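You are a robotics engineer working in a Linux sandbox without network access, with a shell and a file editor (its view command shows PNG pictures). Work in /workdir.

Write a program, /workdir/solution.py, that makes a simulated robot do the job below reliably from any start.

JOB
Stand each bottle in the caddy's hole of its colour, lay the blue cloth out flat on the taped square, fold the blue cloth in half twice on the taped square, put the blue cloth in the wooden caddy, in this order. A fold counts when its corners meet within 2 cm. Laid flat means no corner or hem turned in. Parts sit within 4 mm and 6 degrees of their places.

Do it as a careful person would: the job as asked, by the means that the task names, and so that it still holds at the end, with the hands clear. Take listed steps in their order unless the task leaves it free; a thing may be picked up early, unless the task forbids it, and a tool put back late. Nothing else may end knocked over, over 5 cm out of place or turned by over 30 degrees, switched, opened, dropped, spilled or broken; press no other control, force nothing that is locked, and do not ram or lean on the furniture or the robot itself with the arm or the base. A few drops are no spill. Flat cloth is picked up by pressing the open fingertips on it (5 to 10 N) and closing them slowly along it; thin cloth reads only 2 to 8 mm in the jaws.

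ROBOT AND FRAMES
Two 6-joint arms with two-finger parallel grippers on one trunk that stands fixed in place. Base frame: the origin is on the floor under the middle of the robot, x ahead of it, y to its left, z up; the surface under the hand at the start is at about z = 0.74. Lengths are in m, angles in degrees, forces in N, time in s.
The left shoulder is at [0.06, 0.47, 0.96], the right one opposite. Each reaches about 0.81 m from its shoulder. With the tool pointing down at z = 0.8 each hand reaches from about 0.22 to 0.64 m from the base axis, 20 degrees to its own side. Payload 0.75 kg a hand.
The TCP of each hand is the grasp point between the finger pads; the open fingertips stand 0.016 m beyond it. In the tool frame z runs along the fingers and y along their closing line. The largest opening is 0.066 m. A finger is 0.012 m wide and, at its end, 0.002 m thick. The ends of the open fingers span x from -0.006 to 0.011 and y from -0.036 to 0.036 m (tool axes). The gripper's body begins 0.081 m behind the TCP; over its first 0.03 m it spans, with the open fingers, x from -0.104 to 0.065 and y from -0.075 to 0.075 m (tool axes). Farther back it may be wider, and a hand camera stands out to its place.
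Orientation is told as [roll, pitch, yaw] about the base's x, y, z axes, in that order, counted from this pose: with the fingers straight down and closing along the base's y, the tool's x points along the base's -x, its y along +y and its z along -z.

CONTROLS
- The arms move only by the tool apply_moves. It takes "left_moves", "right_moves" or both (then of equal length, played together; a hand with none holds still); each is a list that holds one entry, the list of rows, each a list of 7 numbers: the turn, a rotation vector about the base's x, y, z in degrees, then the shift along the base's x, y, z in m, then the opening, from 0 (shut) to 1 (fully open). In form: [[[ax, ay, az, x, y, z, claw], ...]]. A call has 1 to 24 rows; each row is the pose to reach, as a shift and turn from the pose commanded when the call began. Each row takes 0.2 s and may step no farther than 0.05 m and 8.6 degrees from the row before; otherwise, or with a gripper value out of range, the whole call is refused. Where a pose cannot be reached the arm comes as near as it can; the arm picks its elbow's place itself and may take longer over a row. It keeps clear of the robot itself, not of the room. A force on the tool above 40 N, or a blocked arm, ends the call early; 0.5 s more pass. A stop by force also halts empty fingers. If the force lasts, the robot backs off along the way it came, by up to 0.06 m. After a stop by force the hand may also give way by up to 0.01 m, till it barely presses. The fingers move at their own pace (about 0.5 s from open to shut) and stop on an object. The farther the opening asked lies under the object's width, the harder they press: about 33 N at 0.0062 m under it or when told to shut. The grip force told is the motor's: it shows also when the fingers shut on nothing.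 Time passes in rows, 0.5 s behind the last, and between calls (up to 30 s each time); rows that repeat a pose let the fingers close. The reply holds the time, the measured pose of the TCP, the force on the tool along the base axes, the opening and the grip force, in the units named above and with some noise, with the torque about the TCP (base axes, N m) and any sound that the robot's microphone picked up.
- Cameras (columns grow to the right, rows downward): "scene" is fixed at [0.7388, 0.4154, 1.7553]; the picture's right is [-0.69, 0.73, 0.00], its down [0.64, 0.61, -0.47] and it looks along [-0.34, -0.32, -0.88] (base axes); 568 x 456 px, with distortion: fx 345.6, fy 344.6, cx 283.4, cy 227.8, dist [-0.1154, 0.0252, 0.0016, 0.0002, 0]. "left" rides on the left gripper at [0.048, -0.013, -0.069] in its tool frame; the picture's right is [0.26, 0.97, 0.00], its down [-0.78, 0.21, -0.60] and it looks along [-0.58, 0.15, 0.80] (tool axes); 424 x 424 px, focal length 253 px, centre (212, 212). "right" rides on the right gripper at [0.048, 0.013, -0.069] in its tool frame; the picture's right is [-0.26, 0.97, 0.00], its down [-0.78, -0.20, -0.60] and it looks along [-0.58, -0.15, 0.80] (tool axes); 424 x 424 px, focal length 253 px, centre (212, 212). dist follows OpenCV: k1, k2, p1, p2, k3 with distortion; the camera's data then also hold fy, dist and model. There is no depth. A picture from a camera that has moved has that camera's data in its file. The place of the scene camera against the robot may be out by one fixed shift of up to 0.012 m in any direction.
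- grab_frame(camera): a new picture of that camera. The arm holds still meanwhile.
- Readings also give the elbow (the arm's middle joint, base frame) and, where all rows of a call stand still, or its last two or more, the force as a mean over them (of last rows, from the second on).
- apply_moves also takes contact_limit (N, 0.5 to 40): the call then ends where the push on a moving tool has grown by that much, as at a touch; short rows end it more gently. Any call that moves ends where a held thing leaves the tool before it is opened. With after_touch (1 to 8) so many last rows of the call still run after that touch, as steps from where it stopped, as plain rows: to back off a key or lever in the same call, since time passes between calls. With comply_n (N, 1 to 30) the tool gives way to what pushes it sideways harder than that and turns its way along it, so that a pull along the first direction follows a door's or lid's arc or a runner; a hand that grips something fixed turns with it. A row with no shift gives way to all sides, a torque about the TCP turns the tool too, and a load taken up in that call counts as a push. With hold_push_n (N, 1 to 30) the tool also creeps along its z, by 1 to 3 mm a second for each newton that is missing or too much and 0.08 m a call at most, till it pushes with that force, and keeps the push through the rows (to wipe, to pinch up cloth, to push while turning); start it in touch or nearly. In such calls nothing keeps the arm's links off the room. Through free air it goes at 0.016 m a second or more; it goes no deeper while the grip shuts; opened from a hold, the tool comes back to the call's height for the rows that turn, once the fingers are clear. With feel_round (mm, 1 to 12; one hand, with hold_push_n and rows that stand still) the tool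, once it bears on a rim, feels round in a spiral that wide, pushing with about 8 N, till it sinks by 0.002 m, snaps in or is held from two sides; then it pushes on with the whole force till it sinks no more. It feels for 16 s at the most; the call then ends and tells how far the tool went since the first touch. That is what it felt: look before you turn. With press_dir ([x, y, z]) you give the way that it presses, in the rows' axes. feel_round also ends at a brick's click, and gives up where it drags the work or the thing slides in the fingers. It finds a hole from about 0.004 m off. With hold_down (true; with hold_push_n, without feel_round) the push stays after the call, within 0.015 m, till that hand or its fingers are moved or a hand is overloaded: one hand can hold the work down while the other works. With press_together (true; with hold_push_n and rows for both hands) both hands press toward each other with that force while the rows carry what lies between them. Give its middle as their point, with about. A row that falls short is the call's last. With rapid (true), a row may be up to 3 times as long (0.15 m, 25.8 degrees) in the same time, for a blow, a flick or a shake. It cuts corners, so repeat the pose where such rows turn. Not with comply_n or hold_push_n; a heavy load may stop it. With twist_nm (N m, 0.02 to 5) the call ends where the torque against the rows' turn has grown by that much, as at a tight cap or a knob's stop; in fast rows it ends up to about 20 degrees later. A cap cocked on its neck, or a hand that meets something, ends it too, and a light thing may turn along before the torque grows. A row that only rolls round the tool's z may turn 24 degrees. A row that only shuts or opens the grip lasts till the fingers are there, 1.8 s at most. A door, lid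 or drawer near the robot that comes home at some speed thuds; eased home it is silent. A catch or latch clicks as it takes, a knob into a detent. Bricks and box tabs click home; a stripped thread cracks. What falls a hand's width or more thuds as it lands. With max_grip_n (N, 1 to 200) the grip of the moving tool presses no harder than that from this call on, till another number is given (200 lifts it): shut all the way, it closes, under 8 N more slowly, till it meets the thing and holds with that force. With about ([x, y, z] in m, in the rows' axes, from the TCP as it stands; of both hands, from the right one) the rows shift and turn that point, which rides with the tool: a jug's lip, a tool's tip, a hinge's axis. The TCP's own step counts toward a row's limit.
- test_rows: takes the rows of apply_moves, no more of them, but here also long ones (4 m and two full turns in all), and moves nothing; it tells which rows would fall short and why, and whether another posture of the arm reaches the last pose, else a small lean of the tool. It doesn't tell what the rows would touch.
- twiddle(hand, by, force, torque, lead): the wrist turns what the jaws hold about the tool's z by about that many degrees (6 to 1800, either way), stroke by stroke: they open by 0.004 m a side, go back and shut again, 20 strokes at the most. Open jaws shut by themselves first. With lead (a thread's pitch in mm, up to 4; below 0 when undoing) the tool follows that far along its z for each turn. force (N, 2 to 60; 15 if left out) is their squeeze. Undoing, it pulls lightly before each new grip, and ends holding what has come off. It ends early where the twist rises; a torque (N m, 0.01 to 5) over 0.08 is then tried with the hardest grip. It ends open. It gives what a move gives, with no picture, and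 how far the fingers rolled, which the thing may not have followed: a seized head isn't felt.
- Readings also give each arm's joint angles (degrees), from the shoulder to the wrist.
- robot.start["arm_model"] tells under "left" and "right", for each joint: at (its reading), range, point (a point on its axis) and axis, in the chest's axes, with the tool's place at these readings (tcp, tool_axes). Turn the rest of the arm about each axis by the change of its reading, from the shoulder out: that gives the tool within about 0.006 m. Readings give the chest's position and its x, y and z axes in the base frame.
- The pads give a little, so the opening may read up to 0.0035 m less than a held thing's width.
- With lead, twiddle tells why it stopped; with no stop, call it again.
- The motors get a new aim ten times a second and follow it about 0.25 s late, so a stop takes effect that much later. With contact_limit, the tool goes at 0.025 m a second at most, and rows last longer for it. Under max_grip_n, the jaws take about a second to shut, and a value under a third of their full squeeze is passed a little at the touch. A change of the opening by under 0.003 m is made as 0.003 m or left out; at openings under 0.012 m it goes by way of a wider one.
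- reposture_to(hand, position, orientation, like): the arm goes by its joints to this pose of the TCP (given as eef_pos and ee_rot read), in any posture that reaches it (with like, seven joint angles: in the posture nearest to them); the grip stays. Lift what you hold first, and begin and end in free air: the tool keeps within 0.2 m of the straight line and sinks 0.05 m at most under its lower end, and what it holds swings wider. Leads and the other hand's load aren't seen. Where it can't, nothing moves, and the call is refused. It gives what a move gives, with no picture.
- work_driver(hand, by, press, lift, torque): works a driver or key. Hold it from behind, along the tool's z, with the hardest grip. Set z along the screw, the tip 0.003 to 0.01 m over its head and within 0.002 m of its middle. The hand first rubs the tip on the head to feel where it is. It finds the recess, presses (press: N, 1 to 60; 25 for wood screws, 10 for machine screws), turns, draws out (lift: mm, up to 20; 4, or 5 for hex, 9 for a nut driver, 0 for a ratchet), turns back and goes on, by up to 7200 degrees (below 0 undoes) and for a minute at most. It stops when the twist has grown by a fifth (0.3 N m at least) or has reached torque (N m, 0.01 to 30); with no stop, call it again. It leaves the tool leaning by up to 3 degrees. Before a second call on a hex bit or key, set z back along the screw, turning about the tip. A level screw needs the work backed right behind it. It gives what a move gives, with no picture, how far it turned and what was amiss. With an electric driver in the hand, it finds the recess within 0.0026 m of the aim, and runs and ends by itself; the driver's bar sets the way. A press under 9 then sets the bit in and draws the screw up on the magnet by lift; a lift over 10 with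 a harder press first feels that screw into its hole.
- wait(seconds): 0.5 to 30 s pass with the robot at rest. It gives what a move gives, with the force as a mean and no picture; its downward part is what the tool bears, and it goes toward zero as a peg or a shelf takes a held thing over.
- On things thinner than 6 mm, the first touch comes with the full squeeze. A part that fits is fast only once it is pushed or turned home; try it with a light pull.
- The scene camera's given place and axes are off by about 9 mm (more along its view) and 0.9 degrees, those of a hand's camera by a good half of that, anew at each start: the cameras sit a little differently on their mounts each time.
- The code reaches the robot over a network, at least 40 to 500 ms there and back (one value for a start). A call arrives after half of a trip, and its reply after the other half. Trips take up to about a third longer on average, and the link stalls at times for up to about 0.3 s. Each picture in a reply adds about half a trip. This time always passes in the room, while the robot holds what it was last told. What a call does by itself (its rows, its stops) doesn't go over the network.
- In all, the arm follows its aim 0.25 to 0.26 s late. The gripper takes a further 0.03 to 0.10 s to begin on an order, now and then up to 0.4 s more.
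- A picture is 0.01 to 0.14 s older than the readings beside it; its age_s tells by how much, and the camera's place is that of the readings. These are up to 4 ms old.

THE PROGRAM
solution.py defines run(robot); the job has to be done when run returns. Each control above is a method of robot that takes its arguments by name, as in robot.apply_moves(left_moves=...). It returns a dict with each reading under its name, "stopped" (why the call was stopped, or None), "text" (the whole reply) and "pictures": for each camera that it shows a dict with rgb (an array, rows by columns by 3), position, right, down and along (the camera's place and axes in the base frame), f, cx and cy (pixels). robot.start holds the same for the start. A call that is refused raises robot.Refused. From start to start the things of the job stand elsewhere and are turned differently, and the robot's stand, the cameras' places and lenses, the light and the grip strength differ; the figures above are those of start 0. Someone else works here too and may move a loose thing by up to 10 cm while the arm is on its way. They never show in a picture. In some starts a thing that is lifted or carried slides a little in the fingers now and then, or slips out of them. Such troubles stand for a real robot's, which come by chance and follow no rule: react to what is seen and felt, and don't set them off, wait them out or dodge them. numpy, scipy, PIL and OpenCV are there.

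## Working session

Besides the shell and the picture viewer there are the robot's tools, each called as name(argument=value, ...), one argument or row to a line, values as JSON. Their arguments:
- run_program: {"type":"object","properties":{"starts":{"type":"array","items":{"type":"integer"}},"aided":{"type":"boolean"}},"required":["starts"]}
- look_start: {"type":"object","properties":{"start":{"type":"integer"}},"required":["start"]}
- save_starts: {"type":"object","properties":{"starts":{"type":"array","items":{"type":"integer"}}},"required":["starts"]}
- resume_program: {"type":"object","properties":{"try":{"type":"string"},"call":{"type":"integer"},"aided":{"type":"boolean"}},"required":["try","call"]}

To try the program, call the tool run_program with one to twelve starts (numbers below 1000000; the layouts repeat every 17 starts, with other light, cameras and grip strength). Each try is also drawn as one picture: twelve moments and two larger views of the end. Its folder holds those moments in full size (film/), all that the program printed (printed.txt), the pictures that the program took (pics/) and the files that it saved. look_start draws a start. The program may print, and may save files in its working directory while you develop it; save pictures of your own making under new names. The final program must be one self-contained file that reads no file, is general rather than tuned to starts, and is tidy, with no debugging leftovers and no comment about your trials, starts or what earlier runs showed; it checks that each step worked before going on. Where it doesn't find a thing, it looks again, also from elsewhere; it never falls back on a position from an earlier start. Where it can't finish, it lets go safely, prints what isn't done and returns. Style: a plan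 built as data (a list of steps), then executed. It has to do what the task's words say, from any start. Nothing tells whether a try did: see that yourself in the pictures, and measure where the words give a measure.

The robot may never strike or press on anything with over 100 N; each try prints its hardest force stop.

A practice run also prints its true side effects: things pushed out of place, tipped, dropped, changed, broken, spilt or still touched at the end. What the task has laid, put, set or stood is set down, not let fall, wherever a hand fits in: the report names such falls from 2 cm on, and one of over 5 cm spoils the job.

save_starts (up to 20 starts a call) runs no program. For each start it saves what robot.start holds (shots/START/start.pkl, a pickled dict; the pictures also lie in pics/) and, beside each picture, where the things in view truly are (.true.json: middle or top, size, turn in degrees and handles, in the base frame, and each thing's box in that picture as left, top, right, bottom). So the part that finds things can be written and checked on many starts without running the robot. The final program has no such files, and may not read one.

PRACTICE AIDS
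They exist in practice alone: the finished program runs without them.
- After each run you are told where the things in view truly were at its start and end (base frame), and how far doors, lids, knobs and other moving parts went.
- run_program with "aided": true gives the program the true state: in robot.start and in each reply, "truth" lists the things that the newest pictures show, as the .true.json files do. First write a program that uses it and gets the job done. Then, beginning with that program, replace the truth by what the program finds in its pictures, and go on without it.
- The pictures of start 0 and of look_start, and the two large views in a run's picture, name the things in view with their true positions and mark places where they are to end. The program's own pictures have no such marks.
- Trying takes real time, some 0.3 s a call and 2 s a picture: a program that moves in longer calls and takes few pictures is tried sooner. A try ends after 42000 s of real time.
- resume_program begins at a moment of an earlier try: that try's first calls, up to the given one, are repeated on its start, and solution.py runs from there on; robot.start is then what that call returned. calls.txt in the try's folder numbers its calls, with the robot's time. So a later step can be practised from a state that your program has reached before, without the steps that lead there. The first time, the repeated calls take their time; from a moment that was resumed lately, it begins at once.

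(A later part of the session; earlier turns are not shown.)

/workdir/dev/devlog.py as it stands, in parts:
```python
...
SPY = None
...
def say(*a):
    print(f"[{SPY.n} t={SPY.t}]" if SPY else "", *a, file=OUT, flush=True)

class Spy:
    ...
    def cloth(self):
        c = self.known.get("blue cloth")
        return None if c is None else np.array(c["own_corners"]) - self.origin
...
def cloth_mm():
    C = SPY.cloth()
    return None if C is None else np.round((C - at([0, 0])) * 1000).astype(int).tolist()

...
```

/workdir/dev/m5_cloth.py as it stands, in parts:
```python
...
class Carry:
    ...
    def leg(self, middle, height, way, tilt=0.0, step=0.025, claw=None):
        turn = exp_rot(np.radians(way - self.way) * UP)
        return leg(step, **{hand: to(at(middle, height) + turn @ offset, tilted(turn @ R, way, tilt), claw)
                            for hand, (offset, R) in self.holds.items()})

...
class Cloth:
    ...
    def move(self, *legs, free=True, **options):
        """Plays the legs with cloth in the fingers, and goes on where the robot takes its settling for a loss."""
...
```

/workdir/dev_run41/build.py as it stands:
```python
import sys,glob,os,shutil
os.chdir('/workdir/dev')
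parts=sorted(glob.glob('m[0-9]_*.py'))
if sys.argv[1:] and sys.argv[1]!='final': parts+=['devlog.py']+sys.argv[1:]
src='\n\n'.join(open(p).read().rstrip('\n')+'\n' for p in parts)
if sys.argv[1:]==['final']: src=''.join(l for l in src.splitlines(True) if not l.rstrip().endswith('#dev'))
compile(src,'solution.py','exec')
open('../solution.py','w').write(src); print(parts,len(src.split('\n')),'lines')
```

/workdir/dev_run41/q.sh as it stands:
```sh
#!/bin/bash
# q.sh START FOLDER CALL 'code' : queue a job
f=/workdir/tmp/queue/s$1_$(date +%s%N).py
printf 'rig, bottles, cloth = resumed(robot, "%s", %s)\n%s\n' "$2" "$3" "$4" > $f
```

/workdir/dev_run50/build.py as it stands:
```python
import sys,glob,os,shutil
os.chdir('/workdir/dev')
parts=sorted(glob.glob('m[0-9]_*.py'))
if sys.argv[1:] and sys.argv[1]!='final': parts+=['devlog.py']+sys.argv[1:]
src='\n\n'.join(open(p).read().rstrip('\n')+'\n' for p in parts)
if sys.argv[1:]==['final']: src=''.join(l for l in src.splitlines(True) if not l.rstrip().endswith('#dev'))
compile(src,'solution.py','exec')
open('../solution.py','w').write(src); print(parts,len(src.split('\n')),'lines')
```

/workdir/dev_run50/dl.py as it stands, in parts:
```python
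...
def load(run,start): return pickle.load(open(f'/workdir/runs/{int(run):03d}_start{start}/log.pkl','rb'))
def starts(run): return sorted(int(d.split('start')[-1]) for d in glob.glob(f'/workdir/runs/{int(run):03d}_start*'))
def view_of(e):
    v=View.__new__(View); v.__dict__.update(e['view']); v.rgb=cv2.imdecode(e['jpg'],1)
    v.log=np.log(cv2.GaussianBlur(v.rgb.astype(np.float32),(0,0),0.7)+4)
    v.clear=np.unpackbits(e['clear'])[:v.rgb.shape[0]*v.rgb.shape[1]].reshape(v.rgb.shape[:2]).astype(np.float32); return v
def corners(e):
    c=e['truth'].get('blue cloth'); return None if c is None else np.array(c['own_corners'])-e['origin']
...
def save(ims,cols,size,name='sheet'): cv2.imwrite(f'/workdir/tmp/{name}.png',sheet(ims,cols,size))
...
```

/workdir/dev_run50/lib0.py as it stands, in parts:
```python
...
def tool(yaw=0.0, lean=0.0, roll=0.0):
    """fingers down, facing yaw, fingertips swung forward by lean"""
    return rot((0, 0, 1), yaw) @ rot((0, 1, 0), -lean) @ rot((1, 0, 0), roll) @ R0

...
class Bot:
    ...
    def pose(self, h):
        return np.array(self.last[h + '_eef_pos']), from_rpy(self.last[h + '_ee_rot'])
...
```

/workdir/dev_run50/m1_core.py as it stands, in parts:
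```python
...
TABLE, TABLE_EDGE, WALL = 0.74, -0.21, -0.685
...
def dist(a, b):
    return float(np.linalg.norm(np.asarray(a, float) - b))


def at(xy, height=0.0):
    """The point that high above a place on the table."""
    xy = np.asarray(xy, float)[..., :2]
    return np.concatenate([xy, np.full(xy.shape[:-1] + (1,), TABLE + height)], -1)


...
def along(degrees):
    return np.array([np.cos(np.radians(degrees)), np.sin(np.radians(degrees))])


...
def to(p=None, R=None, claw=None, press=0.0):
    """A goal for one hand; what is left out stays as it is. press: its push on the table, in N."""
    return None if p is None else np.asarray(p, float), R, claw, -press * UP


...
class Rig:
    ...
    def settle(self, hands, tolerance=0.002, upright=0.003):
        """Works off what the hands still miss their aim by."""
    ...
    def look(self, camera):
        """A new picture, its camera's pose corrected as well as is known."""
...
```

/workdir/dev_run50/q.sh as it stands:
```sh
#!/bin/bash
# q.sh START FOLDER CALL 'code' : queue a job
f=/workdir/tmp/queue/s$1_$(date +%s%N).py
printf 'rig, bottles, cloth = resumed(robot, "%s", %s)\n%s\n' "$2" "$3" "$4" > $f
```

View /workdir/tmp/sheet.png

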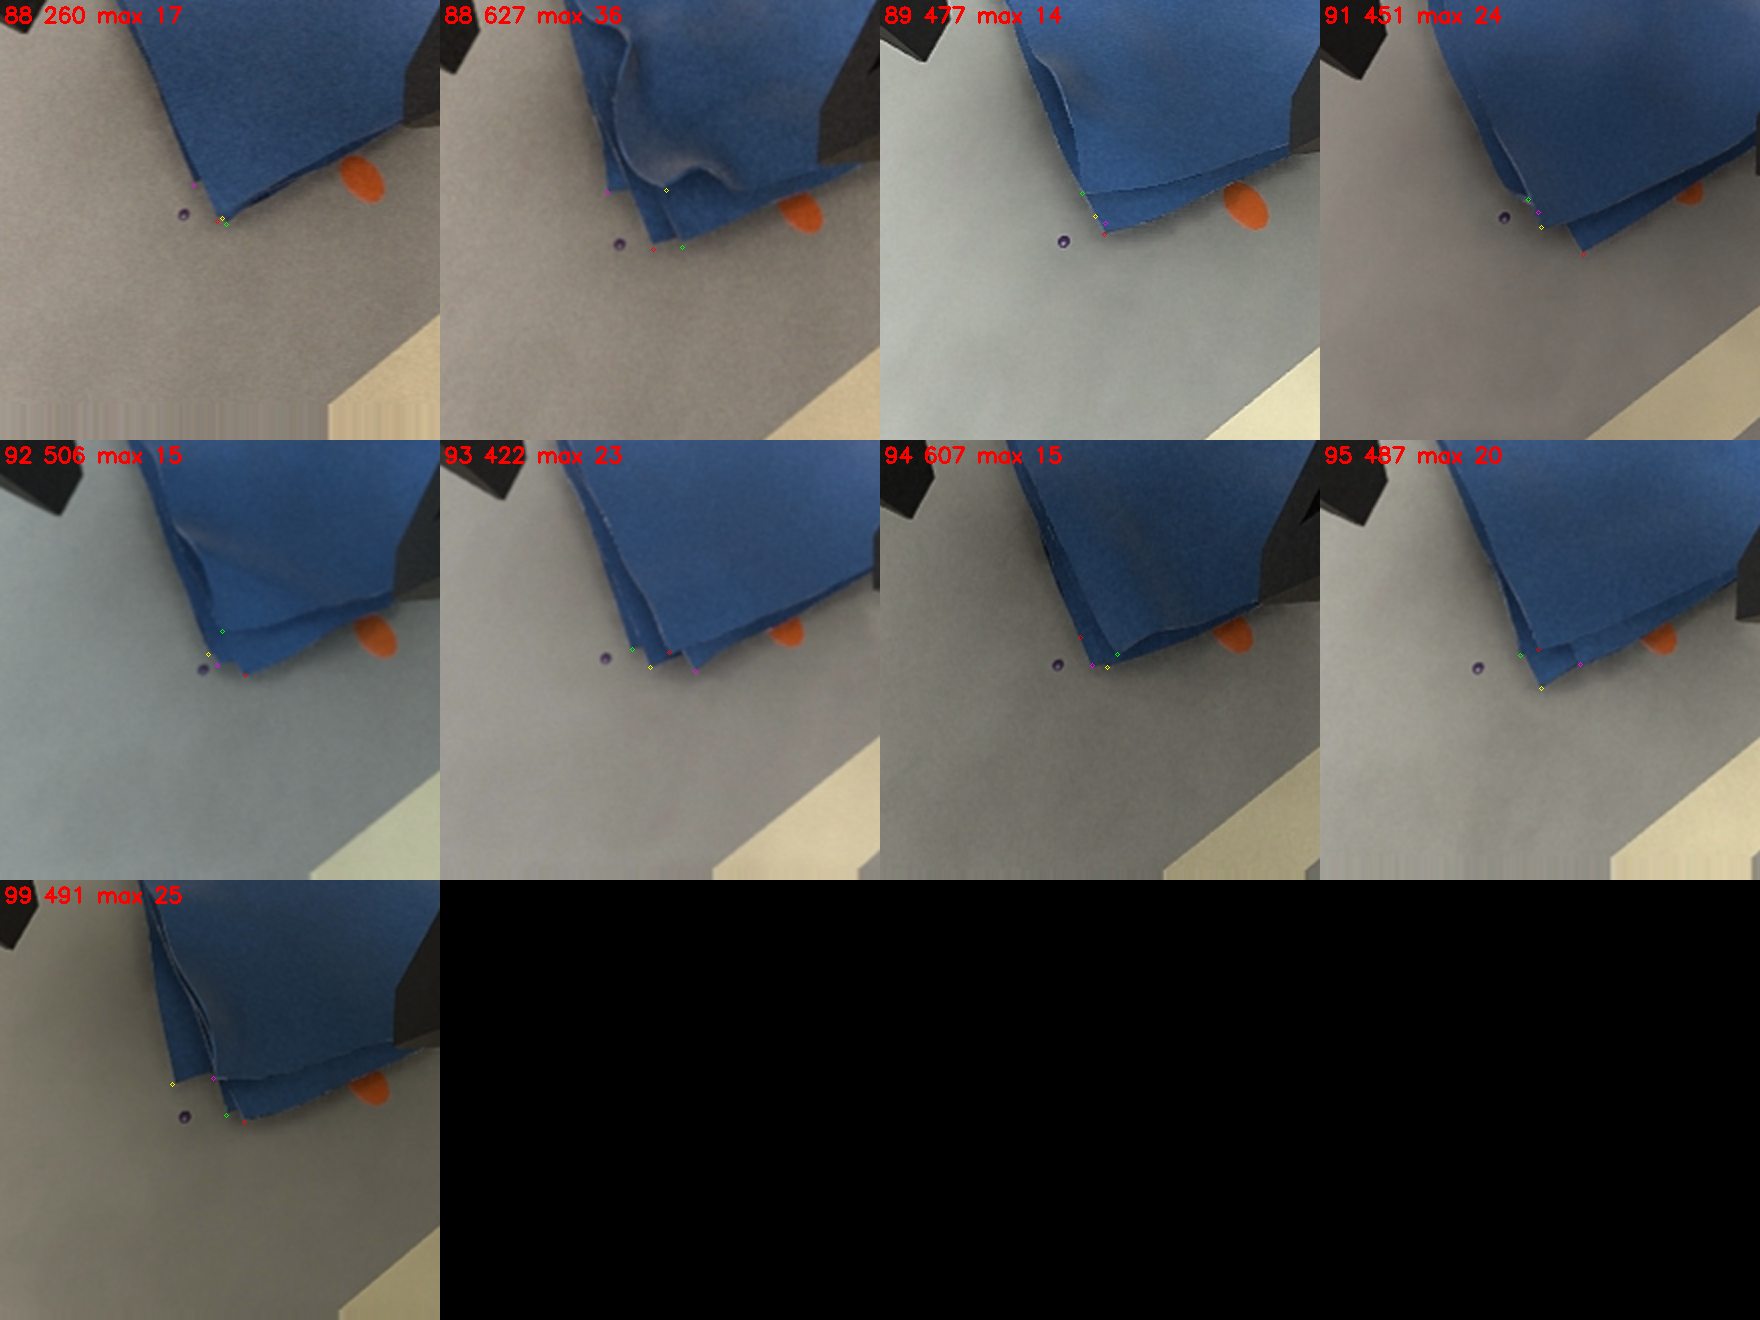

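```bash
cd /workdir/dev && cat > t104.py <<'EOF'
from dl import *
import re,ast
from scipy.spatial.distance import pdist
rows=[]
for r in sys.argv[1].split(','):
  for s in starts(r):
    L=load(r,s)
    for i,e in enumerate(L):
        if e['tag']=='open' and L[i-1]['tag']!='shut':
            half=corners([x for x in L[:i] if x['tag']=='surveyl'][-1]); end=corners(next(x for x in L[i:] if x['tag']=='surveyl'))
            if pdist(end).max()>0.09: continue
            w=along(68); o=np.argsort(half[:,:2]@w); a,b=o[:2],o[2:]; a=a[np.argsort(-half[a,2])]; b=b[np.argsort(half[b,2])]; o=np.r_[a,b]
            x=end[o,0]*1000; h=half[o,:2]@w*1000
            tr,ld=x[0]-x[1]-(h[0]-h[1]),x[3]-x[2]+(h[3]-h[2])
            rows.append((tr+ld,tr,ld,r,s,e,L[i+1],L[i+2]['tag']=='open',e['hands']['left'][0][2]-TABLE,e['hands']['right'][0][2]-TABLE))
rows.sort(key=lambda r:r[0]); ims=[]
for ex,tr,ld,r,s,e,f,again,zl,zr in rows:
    if again: continue
    im=np.vstack([np.ascontiguousarray(view_of(x).rgb[95:275,40:340,::-1][::-1,::-1]) for x in (e,f)]); im=np.clip(im*1.5,0,255).astype(np.uint8)
    cv2.putText(im,f'{s}/{e["n"]} {tr:.0f} {ld:.0f} z{zl*1000:.0f}/{zr*1000:.0f}',(4,176),0,0.55,(0,0,255),2); ims.append(im)
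save(ims,7,280)
EOF
python3 t104.py 41,51
```

```text
(no output)
```

View /workdir/tmp/sheet.png

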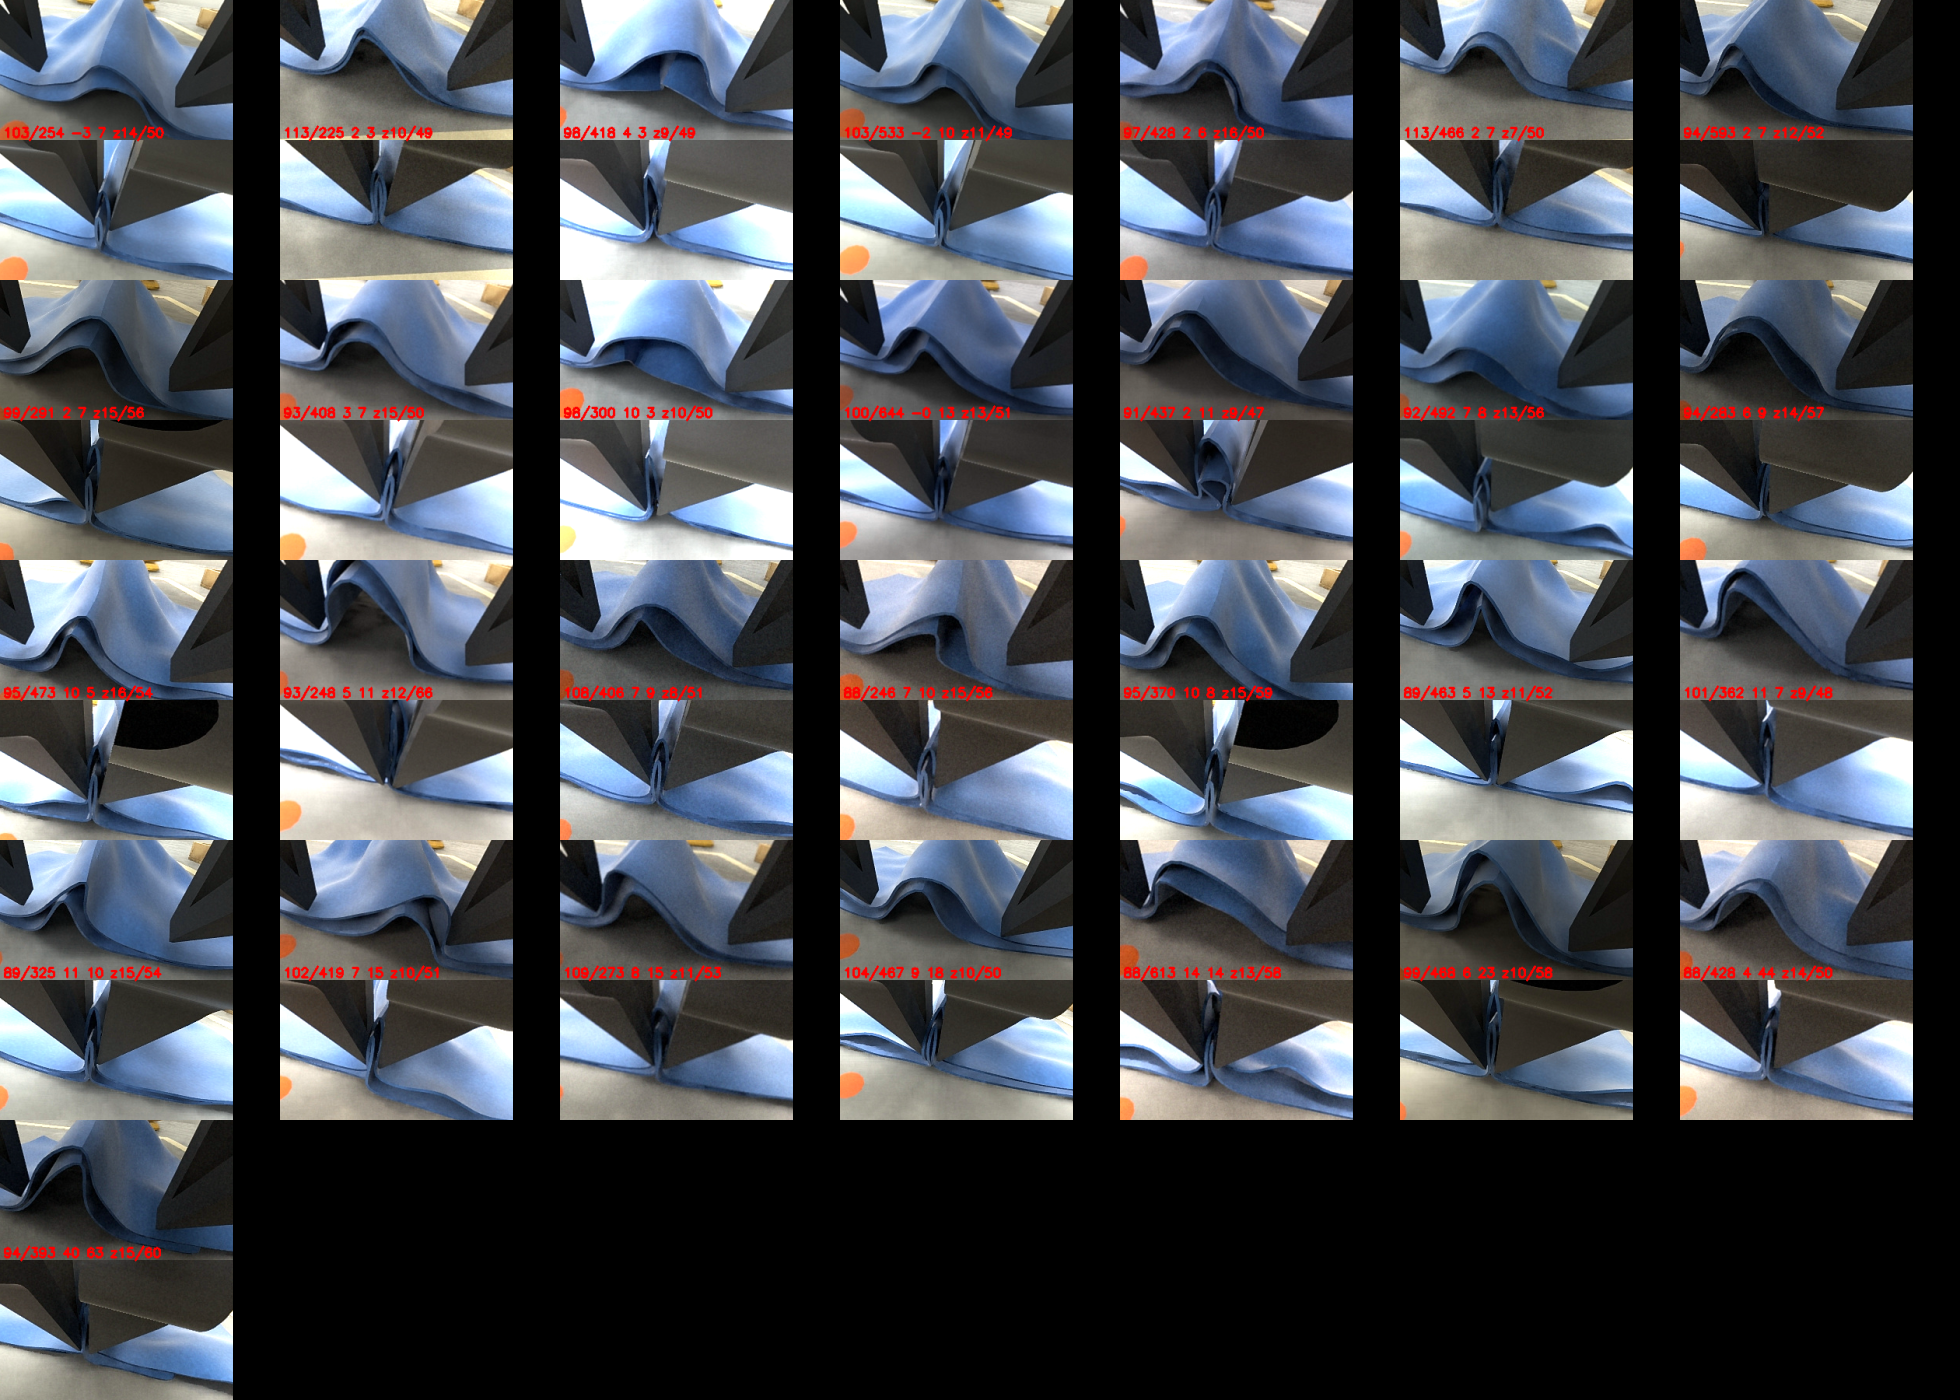

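```bash
cd /workdir/dev && cat > t105.py <<'EOF'
from dl import *
from scipy.spatial.distance import pdist
from itertools import combinations
rows=[]
for r in sys.argv[1].split(','):
  for s in starts(r):
    L=load(r,s)
    for i,e in enumerate(L):
        if e['tag']=='open' and L[i-1]['tag']!='shut':
            half=corners([x for x in L[:i] if x['tag']=='surveyl'][-1]); end=corners(next(x for x in L[i:] if x['tag']=='surveyl'))
            if pdist(end).max()>0.06 or L[i+2]['tag']=='open': continue
            w=along(68); u=along(-22); o=np.argsort(half[:,:2]@w); a,b=o[:2],o[2:]; a=a[np.argsort(-half[a,2])]; b=b[np.argsort(half[b,2])]; o=np.r_[a,b]
            def offs(C): 
                C=C[o]*1000; return np.round([(C[0]-C[1])[:2]@w,-(C[3]-C[2])[:2]@w]).astype(int).tolist(), np.round([-(C[0]-C[1])[:2]@u,-(C[3]-C[2])[:2]@u]).astype(int).tolist()
            E=(end[o]-[0,0,TABLE])*1000; k=max(combinations(range(4),2),key=lambda k:dist(E[k[0]],E[k[1]]))
            print(f"{s:3d} {e['n']} half{offs(half)} open{offs(corners(e))[0]} shut{offs(corners(L[i+1]))[0]}".ljust(62),f"tr {np.round((E[0]-E[1])[:2])} s {np.round((E[2]-E[1])[:2])} ld {np.round((E[3]-E[2])[:2])}".ljust(44),'z',np.round(E[:,2]).astype(int),f"max {pdist(E).max():.0f} 2d {pdist(E[:,:2]).max():.0f}",k)
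EOF
python3 t105.py 41,51 | sed 's/\. /  /g; s/\.\]/]/g; s/, /,/g; s/  */ /g'
```

```text
 88 246 half([-5,4],[-1,0]) open[-4,5] shut[-2,2] tr [2 2] s [2 0] ld [14 3] z [5 4 3 1] max 17 2d 16 (1,3)
 88 428 half([-1,-2],[2,1]) open[-1,-1] shut[0,-1] tr [3 7] s [3 9] ld [42 -4] z [7 2 1 1] max 45 2d 45 (1,3)
 88 613 half([-3,9],[-2,-4]) open[-1,10] shut[-1,4] tr [11 -1] s [5 7] ld [23 4] z [30 10 3 1] max 36 2d 30 (0,3)
 89 325 half([-5,-1],[2,-1]) open[-4,-1] shut[-2,-1] tr [6 4] s [2 5] ld [9 3] z [9 9 2 1] max 16 2d 14 (1,3)
 89 463 half([9,-8],[2,-3]) open[9,-6] shut[9,-2] tr [14 0] s [ 3 -2] ld [5 1] z [9 9 7 1] max 14 2d 14 (0,1)
 91 437 half([-12,6],[1,-1]) open[-11,6] shut[-9,6] tr [-10 1] s [-19 -8] ld [17 6] z [17 14 1 4] max 24 2d 21 (1,2)
 92 492 half([8,-3],[-2,1]) open[9,-2] shut[10,2] tr [15 0] s [7 6] ld [5 1] z [7 4 4 3] max 15 2d 15 (0,1)
 93 248 half([1,-2],[-2,-1]) open[1,1] shut[2,0] tr [ 6 -3] s [-2 -6] ld [9 0] z [6 3 1 1] max 10 2d 9 (0,2)
 93 408 half([5,1],[2,-1]) open[4,0] shut[4,2] tr [8 4] s [ 9 10] ld [8 2] z [12 10 4 1] max 23 2d 21 (1,3)
 94 283 half([-4,3],[-1,0]) open[-1,4] shut[-2,-2] tr [2 5] s [8 9] ld [ 12 -20] z [12 5 1 1] max 26 2d 24 (0,3)
 94 593 half([-1,3],[-2,-1]) open[-1,4] shut[1,4] tr [ 1 -4] s [3 4] ld [10 -1] z [7 3 3 1] max 15 2d 14 (0,3)
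 95 370 half([-1,7],[-3,2]) open[1,6] shut[2,11] tr [9 7] s [3 8] ld [15 4] z [9 2 1 4] max 22 2d 22 (1,3)
 95 473 half([0,7],[-2,-4]) open[1,7] shut[1,5] tr [10 9] s [ 1 13] ld [12 1] z [10 8 4 3] max 20 2d 19 (1,3)
 97 428 half([-5,1],[5,2]) open[-6,1] shut[-5,2] tr [-3 12] s [-1 9] ld [7 3] z [15 14 4 1] max 19 2d 13 (1,3)
 98 300 half([-1,5],[-1,-9]) open[0,6] shut[5,7] tr [ 9 14] s [11 20] ld [8 3] z [ 7 12 7 1] max 32 2d 30 (1,3)
 98 418 half([1,4],[-3,-1]) open[2,4] shut[3,5] tr [5 0] s [2 5] ld [7 2] z [13 10 11 1] max 15 2d 11 (1,3)
 99 291 half([0,5],[1,-2]) open[0,4] shut[1,4] tr [2 0] s [4 2] ld [12 2] z [13 8 1 2] max 18 2d 16 (0,3)
 99 468 half([7,-7],[1,1]) open[6,-7] shut[11,-1] tr [13 3] s [5 3] ld [16 10] z [15 5 1 2] max 25 2d 25 (1,3)
100 644 half([12,-4],[-9,-2]) open[14,-2] shut[11,2] tr [ 12 -13] s [ 2 -2] ld [9 4] z [19 11 9 1] max 23 2d 18 (0,3)
101 362 half([-1,5],[-4,-1]) open[0,4] shut[1,5] tr [10 11] s [ 2 -4] ld [12 3] z [12 4 1 1] max 20 2d 17 (0,2)
102 419 half([-4,3],[-1,1]) open[-1,3] shut[1,11] tr [3 2] s [-35 -27] ld [18 8] z [7 1 4 6] max 48 2d 48 (0,2)
103 254 half([-2,3],[-1,1]) open[-1,5] shut[-2,5] tr [-5 0] s [-5 -7] ld [10 1] z [6 7 2 1] max 13 2d 12 (0,3)
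103 533 half([-4,-7],[-3,-1]) open[-5,-7] shut[-5,-3] tr [-6 -1] s [-2 -4] ld [3 2] z [10 11 2 1] max 11 2d 7 (0,3)
104 467 half([-6,10],[-6,3]) open[-6,9] shut[-2,14] tr [3 0] s [0 1] ld [28 8] z [12 3 1 5] max 29 2d 29 (1,3)
108 406 half([-3,6],[0,-1]) open[-4,6] shut[1,7] tr [4 4] s [4 3] ld [15 -9] z [14 11 11 10] max 20 2d 20 (1,3)
109 273 half([6,-7],[1,-1]) open[5,-5] shut[10,-1] tr [14 1] s [ 3 -6] ld [8 5] z [7 5 4 1] max 14 2d 14 (0,1)
113 225 half([-1,-1],[5,-3]) open[-1,-1] shut[1,-2] tr [1 0] s [3 2] ld [2 0] z [11 5 3 1] max 11 2d 5 (0,3)
113 466 half([3,-1],[0,2]) open[3,-2] shut[3,-1] tr [5 2] s [7 4] ld [6 0] z [10 6 2 1] max 14 2d 14 (1,3)
```

```bash
cd /workdir/dev && cat > t106.py <<'EOF'
from dl import *
from scipy.spatial.distance import pdist
for r in sys.argv[1].split(','):
  for s in starts(r):
    L=load(r,s)
    for i,e in enumerate(L):
        if e['tag']=='open' and L[i-1]['tag']!='shut':
            half=corners([x for x in L[:i] if x['tag']=='surveyl'][-1]); end=corners(next(x for x in L[i:] if x['tag']=='surveyl'))
            if pdist(end).max()>0.06 or L[i+2]['tag']=='open': continue
            w=along(68); u=along(-22); o=np.argsort(half[:,:2]@w); a,b=o[:2],o[2:]; a=a[np.argsort(-half[a,2])]; b=b[np.argsort(half[b,2])]; o=np.r_[a,b]
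            D=lambda x,h:np.round(np.linalg.norm(corners(x)[o]-x['hands'][h][0],axis=1)*1000).astype(int)
            sh,hg=L[i+1],L[i+2]; E=(end[o]-[0,0,TABLE])*1000
            print(f"{s:3d} {e['n']} L shut {D(sh,'left')} hang-shut {D(hg,'left')-D(sh,'left')}".ljust(66),f"R hang-shut {D(hg,'right')-D(sh,'right')}".ljust(32),'op',round(sh['hands']['left'][2]*1000,1),round(hg['hands']['left'][2]*1000,1),'sep',round(dist(sh['hands']['left'][0],sh['hands']['right'][0])*1000),round(dist(hg['hands']['left'][0],hg['hands']['right'][0])*1000),f"ld {np.round((E[3]-E[2])[:2])}")
EOF
python3 t106.py 41,51 | sed 's/\. /  /g; s/\.\]/]/g; s/, /,/g; s/  */ /g'
```

```text
 88 246 L shut [95 93 98 96] hang-shut [ 2 9 8 -1] R hang-shut [ 9 12 17 12] op 4.2 4.2 sep 113 114 ld [14 3]
 88 428 L shut [100 100 105 106] hang-shut [-5 5 3 -3] R hang-shut [12 5 17 8] op 4.4 4.2 sep 108 108 ld [42 -4]
 88 613 L shut [99 98 84 78] hang-shut [-6 0 13 -1] R hang-shut [-11 8 21 15] op 4.8 4.8 sep 105 108 ld [23 4]
 89 325 L shut [93 92 95 96] hang-shut [0 7 9 1] R hang-shut [ 7 6 20 16] op 4.2 4.0 sep 115 115 ld [9 3]
 89 463 L shut [85 94 93 95] hang-shut [-11 2 2 1] R hang-shut [ 4 12 14 18] op 4.4 4.2 sep 122 123 ld [5 1]
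 91 437 L shut [110 100 108 102] hang-shut [-9 -4 5 -2] R hang-shut [12 14 13 10] op 13.6 4.4 sep 111 108 ld [17 6]
 92 492 L shut [81 92 95 93] hang-shut [-4 3 -2 2] R hang-shut [ 6 4 13 17] op 4.4 4.2 sep 113 115 ld [5 1]
 93 248 L shut [86 88 82 82] hang-shut [-16 -3 3 5] R hang-shut [ 5 17 25 25] op 3.8 3.6 sep 117 118 ld [9 0]
 93 408 L shut [102 106 101 99] hang-shut [-6 3 7 1] R hang-shut [ 8 6 16 16] op 4.2 4.1 sep 108 110 ld [8 2]
 94 283 L shut [99 98 83 85] hang-shut [-10 -1 9 0] R hang-shut [15 11 11 5] op 4.2 4.2 sep 110 110 ld [ 12 -20]
 94 593 L shut [101 102 103 99] hang-shut [-5 -2 -1 -2] R hang-shut [-7 10 7 22] op 3.9 3.9 sep 113 114 ld [10 -1]
 95 370 L shut [102 104 97 86] hang-shut [-13 -2 7 4] R hang-shut [14 3 17 10] op 4.1 4.1 sep 105 106 ld [15 4]
 95 473 L shut [102 104 101 95] hang-shut [-12 1 7 -2] R hang-shut [ 9 1 16 9] op 4.1 4.1 sep 106 108 ld [12 1]
 97 428 L shut [105 100 103 101] hang-shut [-6 2 4 -2] R hang-shut [15 9 16 11] op 5.3 4.8 sep 108 108 ld [7 3]
 98 300 L shut [ 97 103 102 94] hang-shut [-2 5 4 3] R hang-shut [ 8 -16 12 22] op 5.0 4.7 sep 110 111 ld [8 3]
 98 418 L shut [ 98 101 106 100] hang-shut [-6 -1 3 1] R hang-shut [ 2 2 13 17] op 5.4 5.0 sep 106 106 ld [7 2]
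 99 291 L shut [101 102 104 99] hang-shut [-4 6 3 0] R hang-shut [14 14 13 17] op 4.0 4.0 sep 110 112 ld [12 2]
 99 468 L shut [ 85 96 100 100] hang-shut [-3 7 0 -6] R hang-shut [ 7 -4 9 14] op 4.0 4.0 sep 111 112 ld [16 10]
100 644 L shut [ 92 102 104 102] hang-shut [-8 0 -4 -2] R hang-shut [ 3 10 13 22] op 4.2 4.2 sep 108 109 ld [9 4]
101 362 L shut [102 103 101 95] hang-shut [-6 2 3 0] R hang-shut [ -3 -22 9 4] op 3.9 3.9 sep 101 102 ld [12 3]
102 419 L shut [ 79 80 106 95] hang-shut [-4 -1 8 2] R hang-shut [ 3 3 12 7] op 4.0 3.8 sep 117 119 ld [18 8]
103 254 L shut [97 95 95 90] hang-shut [ 4 -3 1 4] R hang-shut [15 7 14 18] op 4.8 4.6 sep 112 114 ld [10 1]
103 533 L shut [97 92 94 97] hang-shut [ 5 -1 4 3] R hang-shut [15 10 13 15] op 4.5 4.5 sep 114 115 ld [3 2]
104 467 L shut [104 102 101 86] hang-shut [-9 2 8 0] R hang-shut [12 12 17 12] op 4.3 4.3 sep 108 109 ld [28 8]
108 406 L shut [103 104 100 93] hang-shut [-6 0 7 -3] R hang-shut [13 10 18 8] op 4.3 4.1 sep 104 105 ld [15 -9]
109 273 L shut [89 99 97 98] hang-shut [-14 2 4 -1] R hang-shut [ 4 11 13 17] op 4.1 4.1 sep 110 110 ld [8 5]
113 225 L shut [96 97 94 96] hang-shut [-4 0 -1 4] R hang-shut [-2 5 9 15] op 4.7 4.3 sep 115 115 ld [2 0]
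113 466 L shut [101 104 102 103] hang-shut [-5 -2 1 -1] R hang-shut [ 4 3 21 12] op 4.8 4.6 sep 108 107 ld [6 0]
```

```bash
cd /workdir/dev && sed -n '595,665p' m1_core.py; cat rq.py; grep -n "^def tool" -A10 m1_core.py; grep -n "def pose" -A6 m1_core.py; grep -n "TIP" m1_core.py | head; tail -5 ../runs/042_start66/out.txt | cut -c1-250
```

```text
    def come_anew(self, **goals):
        """Comes down on the goals from a little above, so that the joints' friction acts as it did before."""
        aside = {}
        for hand, (p, R, _, _) in goals.items():
            arm = self.arms[hand]
            aside[hand] = to(*arm.pose(arm.solve(p + 0.009 * UP, arm.eased(p, R), arm.wanted)[0] + SLACK))
        self.move(leg(rows=2, **aside), leg(rows=2, **goals))

    def settle(self, hands, tolerance=0.002, upright=0.003):
        """Works off what the hands still miss their aim by."""
        for _ in range(3):
            misses = {h: self.arms[h].pose()[0] - self.arms[h].aim[0] for h in hands}
            say("      settle", {h: np.round(m * 1000, 1).tolist() for h, m in misses.items()})  #dev
            off = [h for h, miss in misses.items() if np.hypot(*miss[:2]) > tolerance or abs(miss[2]) > upright]
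            if not off:
                return
            self.come_anew(**{h: to(*self.arms[h].aim) for h in off})

    def press(self, forces):
        """Presses the fingertips down from just over the table; gives for each hand the push to ask for."""
        asked = dict(forces)
        for _ in range(4):
            self.move(leg(rows=2, **{h: to(press=asked[h]) for h in forces}), leg(**{h: to(press=asked[h]) for h in forces}))
            lacking = {h: force + FRICTION_FORCE - self.arms[h].force[2] for h, force in forces.items()}
            say("press", asked, {h: (self.arms[h].force.tolist(), round(self.arms[h].pose()[0][2] - TABLE, 4)) for h in forces})  #dev
            if all(-5 < lack < 2 for lack in lacking.values()):
                break
            asked = {h: float(np.clip(asked[h] + 0.8 * lacking[h], 1, force + 11)) for h, force in forces.items()}
        return asked

    def rest(self):
        """Lifts both hands and takes them aside."""
        if self.square_found:
            self.move(leg(**{h: to(at(arm.aim[0], max(0.2, arm.aim[0][2] - TABLE))) for h, arm in self.arms.items()}),
                      leg(**{hand: resting(hand) for hand in HANDS}))

    def is_resting(self):
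        return all(dist(arm.pose()[0], resting(hand)[0]) < 0.05 for hand, arm in self.arms.items())

    def look(self, camera):
        """A new picture, its camera's pose corrected as well as is known."""
        view = View(self.robot.grab_frame(camera=camera)["pictures"][camera])
        if camera == "scene":
            origin, axes = self.calibration.stand()
            view.p, view.R = origin + axes @ view.p, axes @ view.R
            if self.square_found:
                register(view, 0.03, 0.04)
            return view
        arm = self.arms[camera]
        if not arm.mount_known and arm.opening > JAW - 0.001:
            self.calibrate_mount(arm, view)
        view.clear = self.clear_of_fingers(arm, view)
        view.p, view.R = arm.camera()
        if self.square_found:
            arm.calibrations += self.calibrate_arm(arm, view)
        view.tool = arm.pose()  #dev
        return view

    def find_square(self, camera):
        """Looks for the taped square, from whose middle all positions are told from then on."""
        found = search_square(self.look(camera))
        if found:
            centre, yaw = found
            self.calibration.rough_stand = np.array([-centre @ along(yaw), -centre @ along(yaw + 90), -np.radians(yaw)])
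            self.square_found = True
            for arm in self.arms.values():
                arm.aim = arm.pose(arm.wanted)
        return self.square_found

    def get_bearings(self):
        """Finds the taped square and calibrates both arms on it."""
@harness
def run(robot):
    import glob
    for f in sorted(glob.glob(f"/workdir/tmp/queue/s{START}_*.py")):
        try:
            os.rename(f, "job.py")
        except OSError:
            continue
        break
    code = open("job.py").read()
    say("JOB", time.strftime("%H:%M:%S"), code.strip().replace("\n", " ; "))
    exec(code, globals(), dict(robot=robot))
93:def tool(yaw=0.0, lean=0.0, roll=0.0):
94-    """Fingers down and closing across the heading yaw, their tips swung forward by lean."""
95-    return Rotation.from_euler("xyz", [roll, -lean, yaw], degrees=True).as_matrix() @ POINTING_DOWN
96-
97-
98-def swing_from(a, b):
99-    """The shortest turn (a rotation vector) that takes the direction a to b."""
100-    axis = np.cross(a, b)
101-    return unit(axis) * np.arctan2(np.linalg.norm(axis), a @ b)
102-
103-
424:    def pose(self, q=None):
425-        """Where the fingertips truly are."""
426-        p, R = self.true_tcp(self.q if q is None else q)
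427-        return p + R @ TIP, R
428-
429-    def solve(self, p, R, q=None):
430-        """The motor readings (near q) that bring the fingertips to that pose, and by how much they miss it."""
24:TIP = np.array([0.004, 0.0, 0.016])
25:TIP_CORNERS = np.array([[x, y, 0.0158] for y in (-0.033, 0.033) for x in (0.009, -0.0014)])
375:        self.wrist = -TIP - UP * ((self.home[0] - self.pivots[4]) @ self.home[1][:, 2])
427:        return p + R @ TIP, R
434:        goal = (p - R @ TIP - origin) @ axes - self.errors[6:9], axes.T @ R
501:    def tips_in_picture(self, view, points=TIP_CORNERS):
[23 t=227.8]    set [[-103, 72, 3], [-99, 70, 1], [-91, 72, 1], [-99, 71, 8]] [5, 12, 6, 8, 7, 11] tilt [[-24.0, -18.0], [-24.0, 12.0]]
[28 t=236.9] SURVEY open 0.27 [[-105, 69, 4], [-101, 68, 1], [-92, 71, 1], [-100, 67, 9]] area 0.25 [[144, 129], -5, [4, 7, 7, 5]]
[28 t=236.9]    excess [2, 2] [1.  6.8] fill 0.959 gaps [4. 7. 7. 5.]
[28 t=236.9] quartered True [5, 13, 7, 9, 8, 12]
[28 t=236.9] real seconds 482
```

```bash
cd /workdir/dev && cat > r13.py <<'EOF'
def probe(cloth, place, yaw=0, lean=0, hand="left", forces=(4, 8, 12)):
    rig, arm = cloth.rig, cloth.arms[hand]
    R = tool(yaw, lean)
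    cloth.move(leg(**{hand: to(at(place, 0.03), R, 0.0)}), leg(0.012, **{hand: to(at(place, 0.014))}), max_grip_n=8)
    rig.settle([hand], 0.0012)
    cloth.move(leg(**{hand: to(at(place, 0.002))}), free=False)
    out = []
    for force in forces:
        cloth.move(leg(rows=2, **{hand: to(press=force)}), leg(rows=2, **{hand: to(press=force)}), free=False)
        out.append((round(float(arm.force[2]), 1), round(float(arm.pose()[0][2] - TABLE) * 1000, 2)))
    say("PROBE", np.round(np.array(place) * 1000), "at", np.round(arm.pose()[0][:2] * 1000, 1), out)
    cloth.move(leg(0.015, **{hand: to(at(place, 0.025))}), free=False)


def low_look(cloth, place, yaw, lean, back, height, tag="side", hand="left"):
    cloth.move(leg(**{hand: to(at(np.array(place) - back * along(yaw), 0.08), tool(yaw, lean), 1.0)}),
               leg(0.02, **{hand: to(at(np.array(place) - back * along(yaw), height))}), leg(**{hand: to()}))
    cloth.rig.look(hand, tag)
    say("   low", yaw, lean, np.round(SPY.log[-1]["view"]["p"] - at(place), 3), cloth_mm())
EOF
python3 build.py r13.py rq.py && ./q.sh 66 042_start66 28 'cloth.outline()
cloth.move(leg(right=resting("right")))
c=[-0.1,0.068]
low_look(cloth,c,-90,50,0.0,0.02)
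low_look(cloth,c,-60,55,0.015,0.015)
cloth.move(leg(left=to(at(c,0.08),tool(-90),0.0)))
for x in (-0.12,-0.103,-0.097,-0.092,-0.087,-0.08,-0.06): probe(cloth,np.array([x,0.057]),-90)
probe(cloth,np.array([-0.085,0.09]),-90)
low_look(cloth,c,-90,50,0.0,0.02)'
```

```text
['m1_core.py', 'm2_see_bottles.py', 'm3_see_cloth.py', 'm4_bottles.py', 'm5_cloth.py', 'm6_plan.py', 'devlog.py', 'r13.py', 'rq.py'] 2387 lines
```

resume_program(
  try="042_start66",
  call=143,
  aided=true,
)

```text
start 66: the program ran to its end; ended at 249 s after 10 calls; force stops 0; side effects: none; picture: runs/052_start66/film.png
truly, at the start (base frame, m): white squeeze bottle middle [0.272, -0.4, 0.794], turned -113.0 degrees; violet squeeze bottle middle [0.293, -0.238, 0.794], turned -23.0 degrees; teal squeeze bottle middle [0.356, -0.541, 0.794], turned 86.0 degrees; black squeeze bottle middle [0.291, -0.303, 0.794], turned 178.0 degrees; blue cloth middle [0.6, 0.326, 0.761], its own corners [[0.62, 0.335, 0.741], [0.66, 0.24, 0.766], [0.644, 0.33, 0.785], [0.509, 0.393, 0.741]], 25% lying open; taped square top [0.432, 0.0, 0.74], turned -90.0 degrees; wooden caddy top [0.475, -0.35, 0.745], turned -90.0 degrees; wooden caddy middle [0.447, -0.35, 0.756], turned -90.0 degrees; yellow t-shirt middle [0.367, 0.338, 0.762], its own corners (two of the hem, then the upper outer ends) [[0.344, 0.389, 0.743], [0.373, 0.334, 0.742], [0.305, 0.306, 0.741], [0.482, 0.382, 0.741]], the middle of its top edge [0.402, 0.293, 0.742], 22% lying open
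truly, at the end (base frame, m): white squeeze bottle middle [0.272, -0.4, 0.794], turned -113.0 degrees; violet squeeze bottle middle [0.293, -0.238, 0.794], turned -23.0 degrees; teal squeeze bottle middle [0.356, -0.541, 0.794], turned 86.0 degrees; black squeeze bottle middle [0.291, -0.303, 0.794], turned 178.0 degrees; blue cloth middle [0.39, 0.003, 0.744], its own corners [[0.327, 0.069, 0.744], [0.331, 0.068, 0.741], [0.34, 0.071, 0.741], [0.332, 0.067, 0.749]], 27% lying open; taped square top [0.432, 0.0, 0.74], turned -90.0 degrees; wooden caddy top [0.475, -0.35, 0.745], turned -90.0 degrees; yellow t-shirt middle [0.367, 0.338, 0.762], its own corners (two of the hem, then the upper outer ends) [[0.344, 0.389, 0.743], [0.373, 0.334, 0.742], [0.305, 0.306, 0.741], [0.482, 0.382, 0.741]], the middle of its top edge [0.402, 0.293, 0.742], 22% lying open; wooden caddy middle [0.447, -0.35, 0.756], turned -90.0 degrees; canvas post middle [0.342, 0.506, 0.766], turned 180.0 degrees; canvas post middle [0.392, 0.506, 0.766], turned 180.0 degrees; canvas post middle [0.442, 0.506, 0.766], turned 180.0 degrees
EXCEPTION
```

```bash
cat /workdir/runs/052_start66/out.txt | tail -22 | cut -c1-220
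```

```text
[0 t=237.2] JOB 05:32:13 rig, bottles, cloth = resumed(robot, "042_start66", 28) ; cloth.outline() ; cloth.move(leg(right=resting("right"))) ; c=[-0.1,0.068] ; low_look(cloth,c,-90,50,0.0,0.02) ; low_look(cloth,c,-60,55,
[4 t=239.6] SURVEY open 0.27 [[-105, 69, 4], [-101, 68, 1], [-92, 71, 1], [-100, 67, 9]] area 0.25 [[144, 129], -5, [4, 7, 8, 5]]
[7 t=245.1]    low -90 50 [-0.011  0.097  0.04 ] [[-105, 69, 4], [-101, 68, 1], [-92, 71, 1], [-100, 67, 9]]
[9 t=247.8]    low -60 55 [-0.058  0.08   0.035] [[-105, 69, 4], [-101, 68, 1], [-92, 71, 1], [-100, 67, 9]]
[10 t=248.8]     ['left hand out of reach, approached as far as the arm can: row 1 (row 1: joint 4, 6 at its end (1 is at the shoulder); short by 0.022 m and 6.0 degrees)']
[10 t=248.8] Traceback (most recent call last):
  File "solution.py", line 2312, in run
    body(spy)
    ~~~~^^^^^
  File "solution.py", line 2386, in run
    exec(code, globals(), dict(robot=robot))
    ~~~~^^^^^^^^^^^^^^^^^^^^^^^^^^^^^^^^^^^^
  File "<string>", line 7, in <module>
  File "solution.py", line 1697, in move
    return self.rig.follow(paths, free, **options)
           ~~~~~~~~~~~~~~~^^^^^^^^^^^^^^^^^^^^^^^^
  File "solution.py", line 590, in follow
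    raise Stopped(reply["stopped"] or "a pose is out of reach")
<run_path>.Stopped: a pose is out of reach

[10 t=248.8] real seconds 32
```

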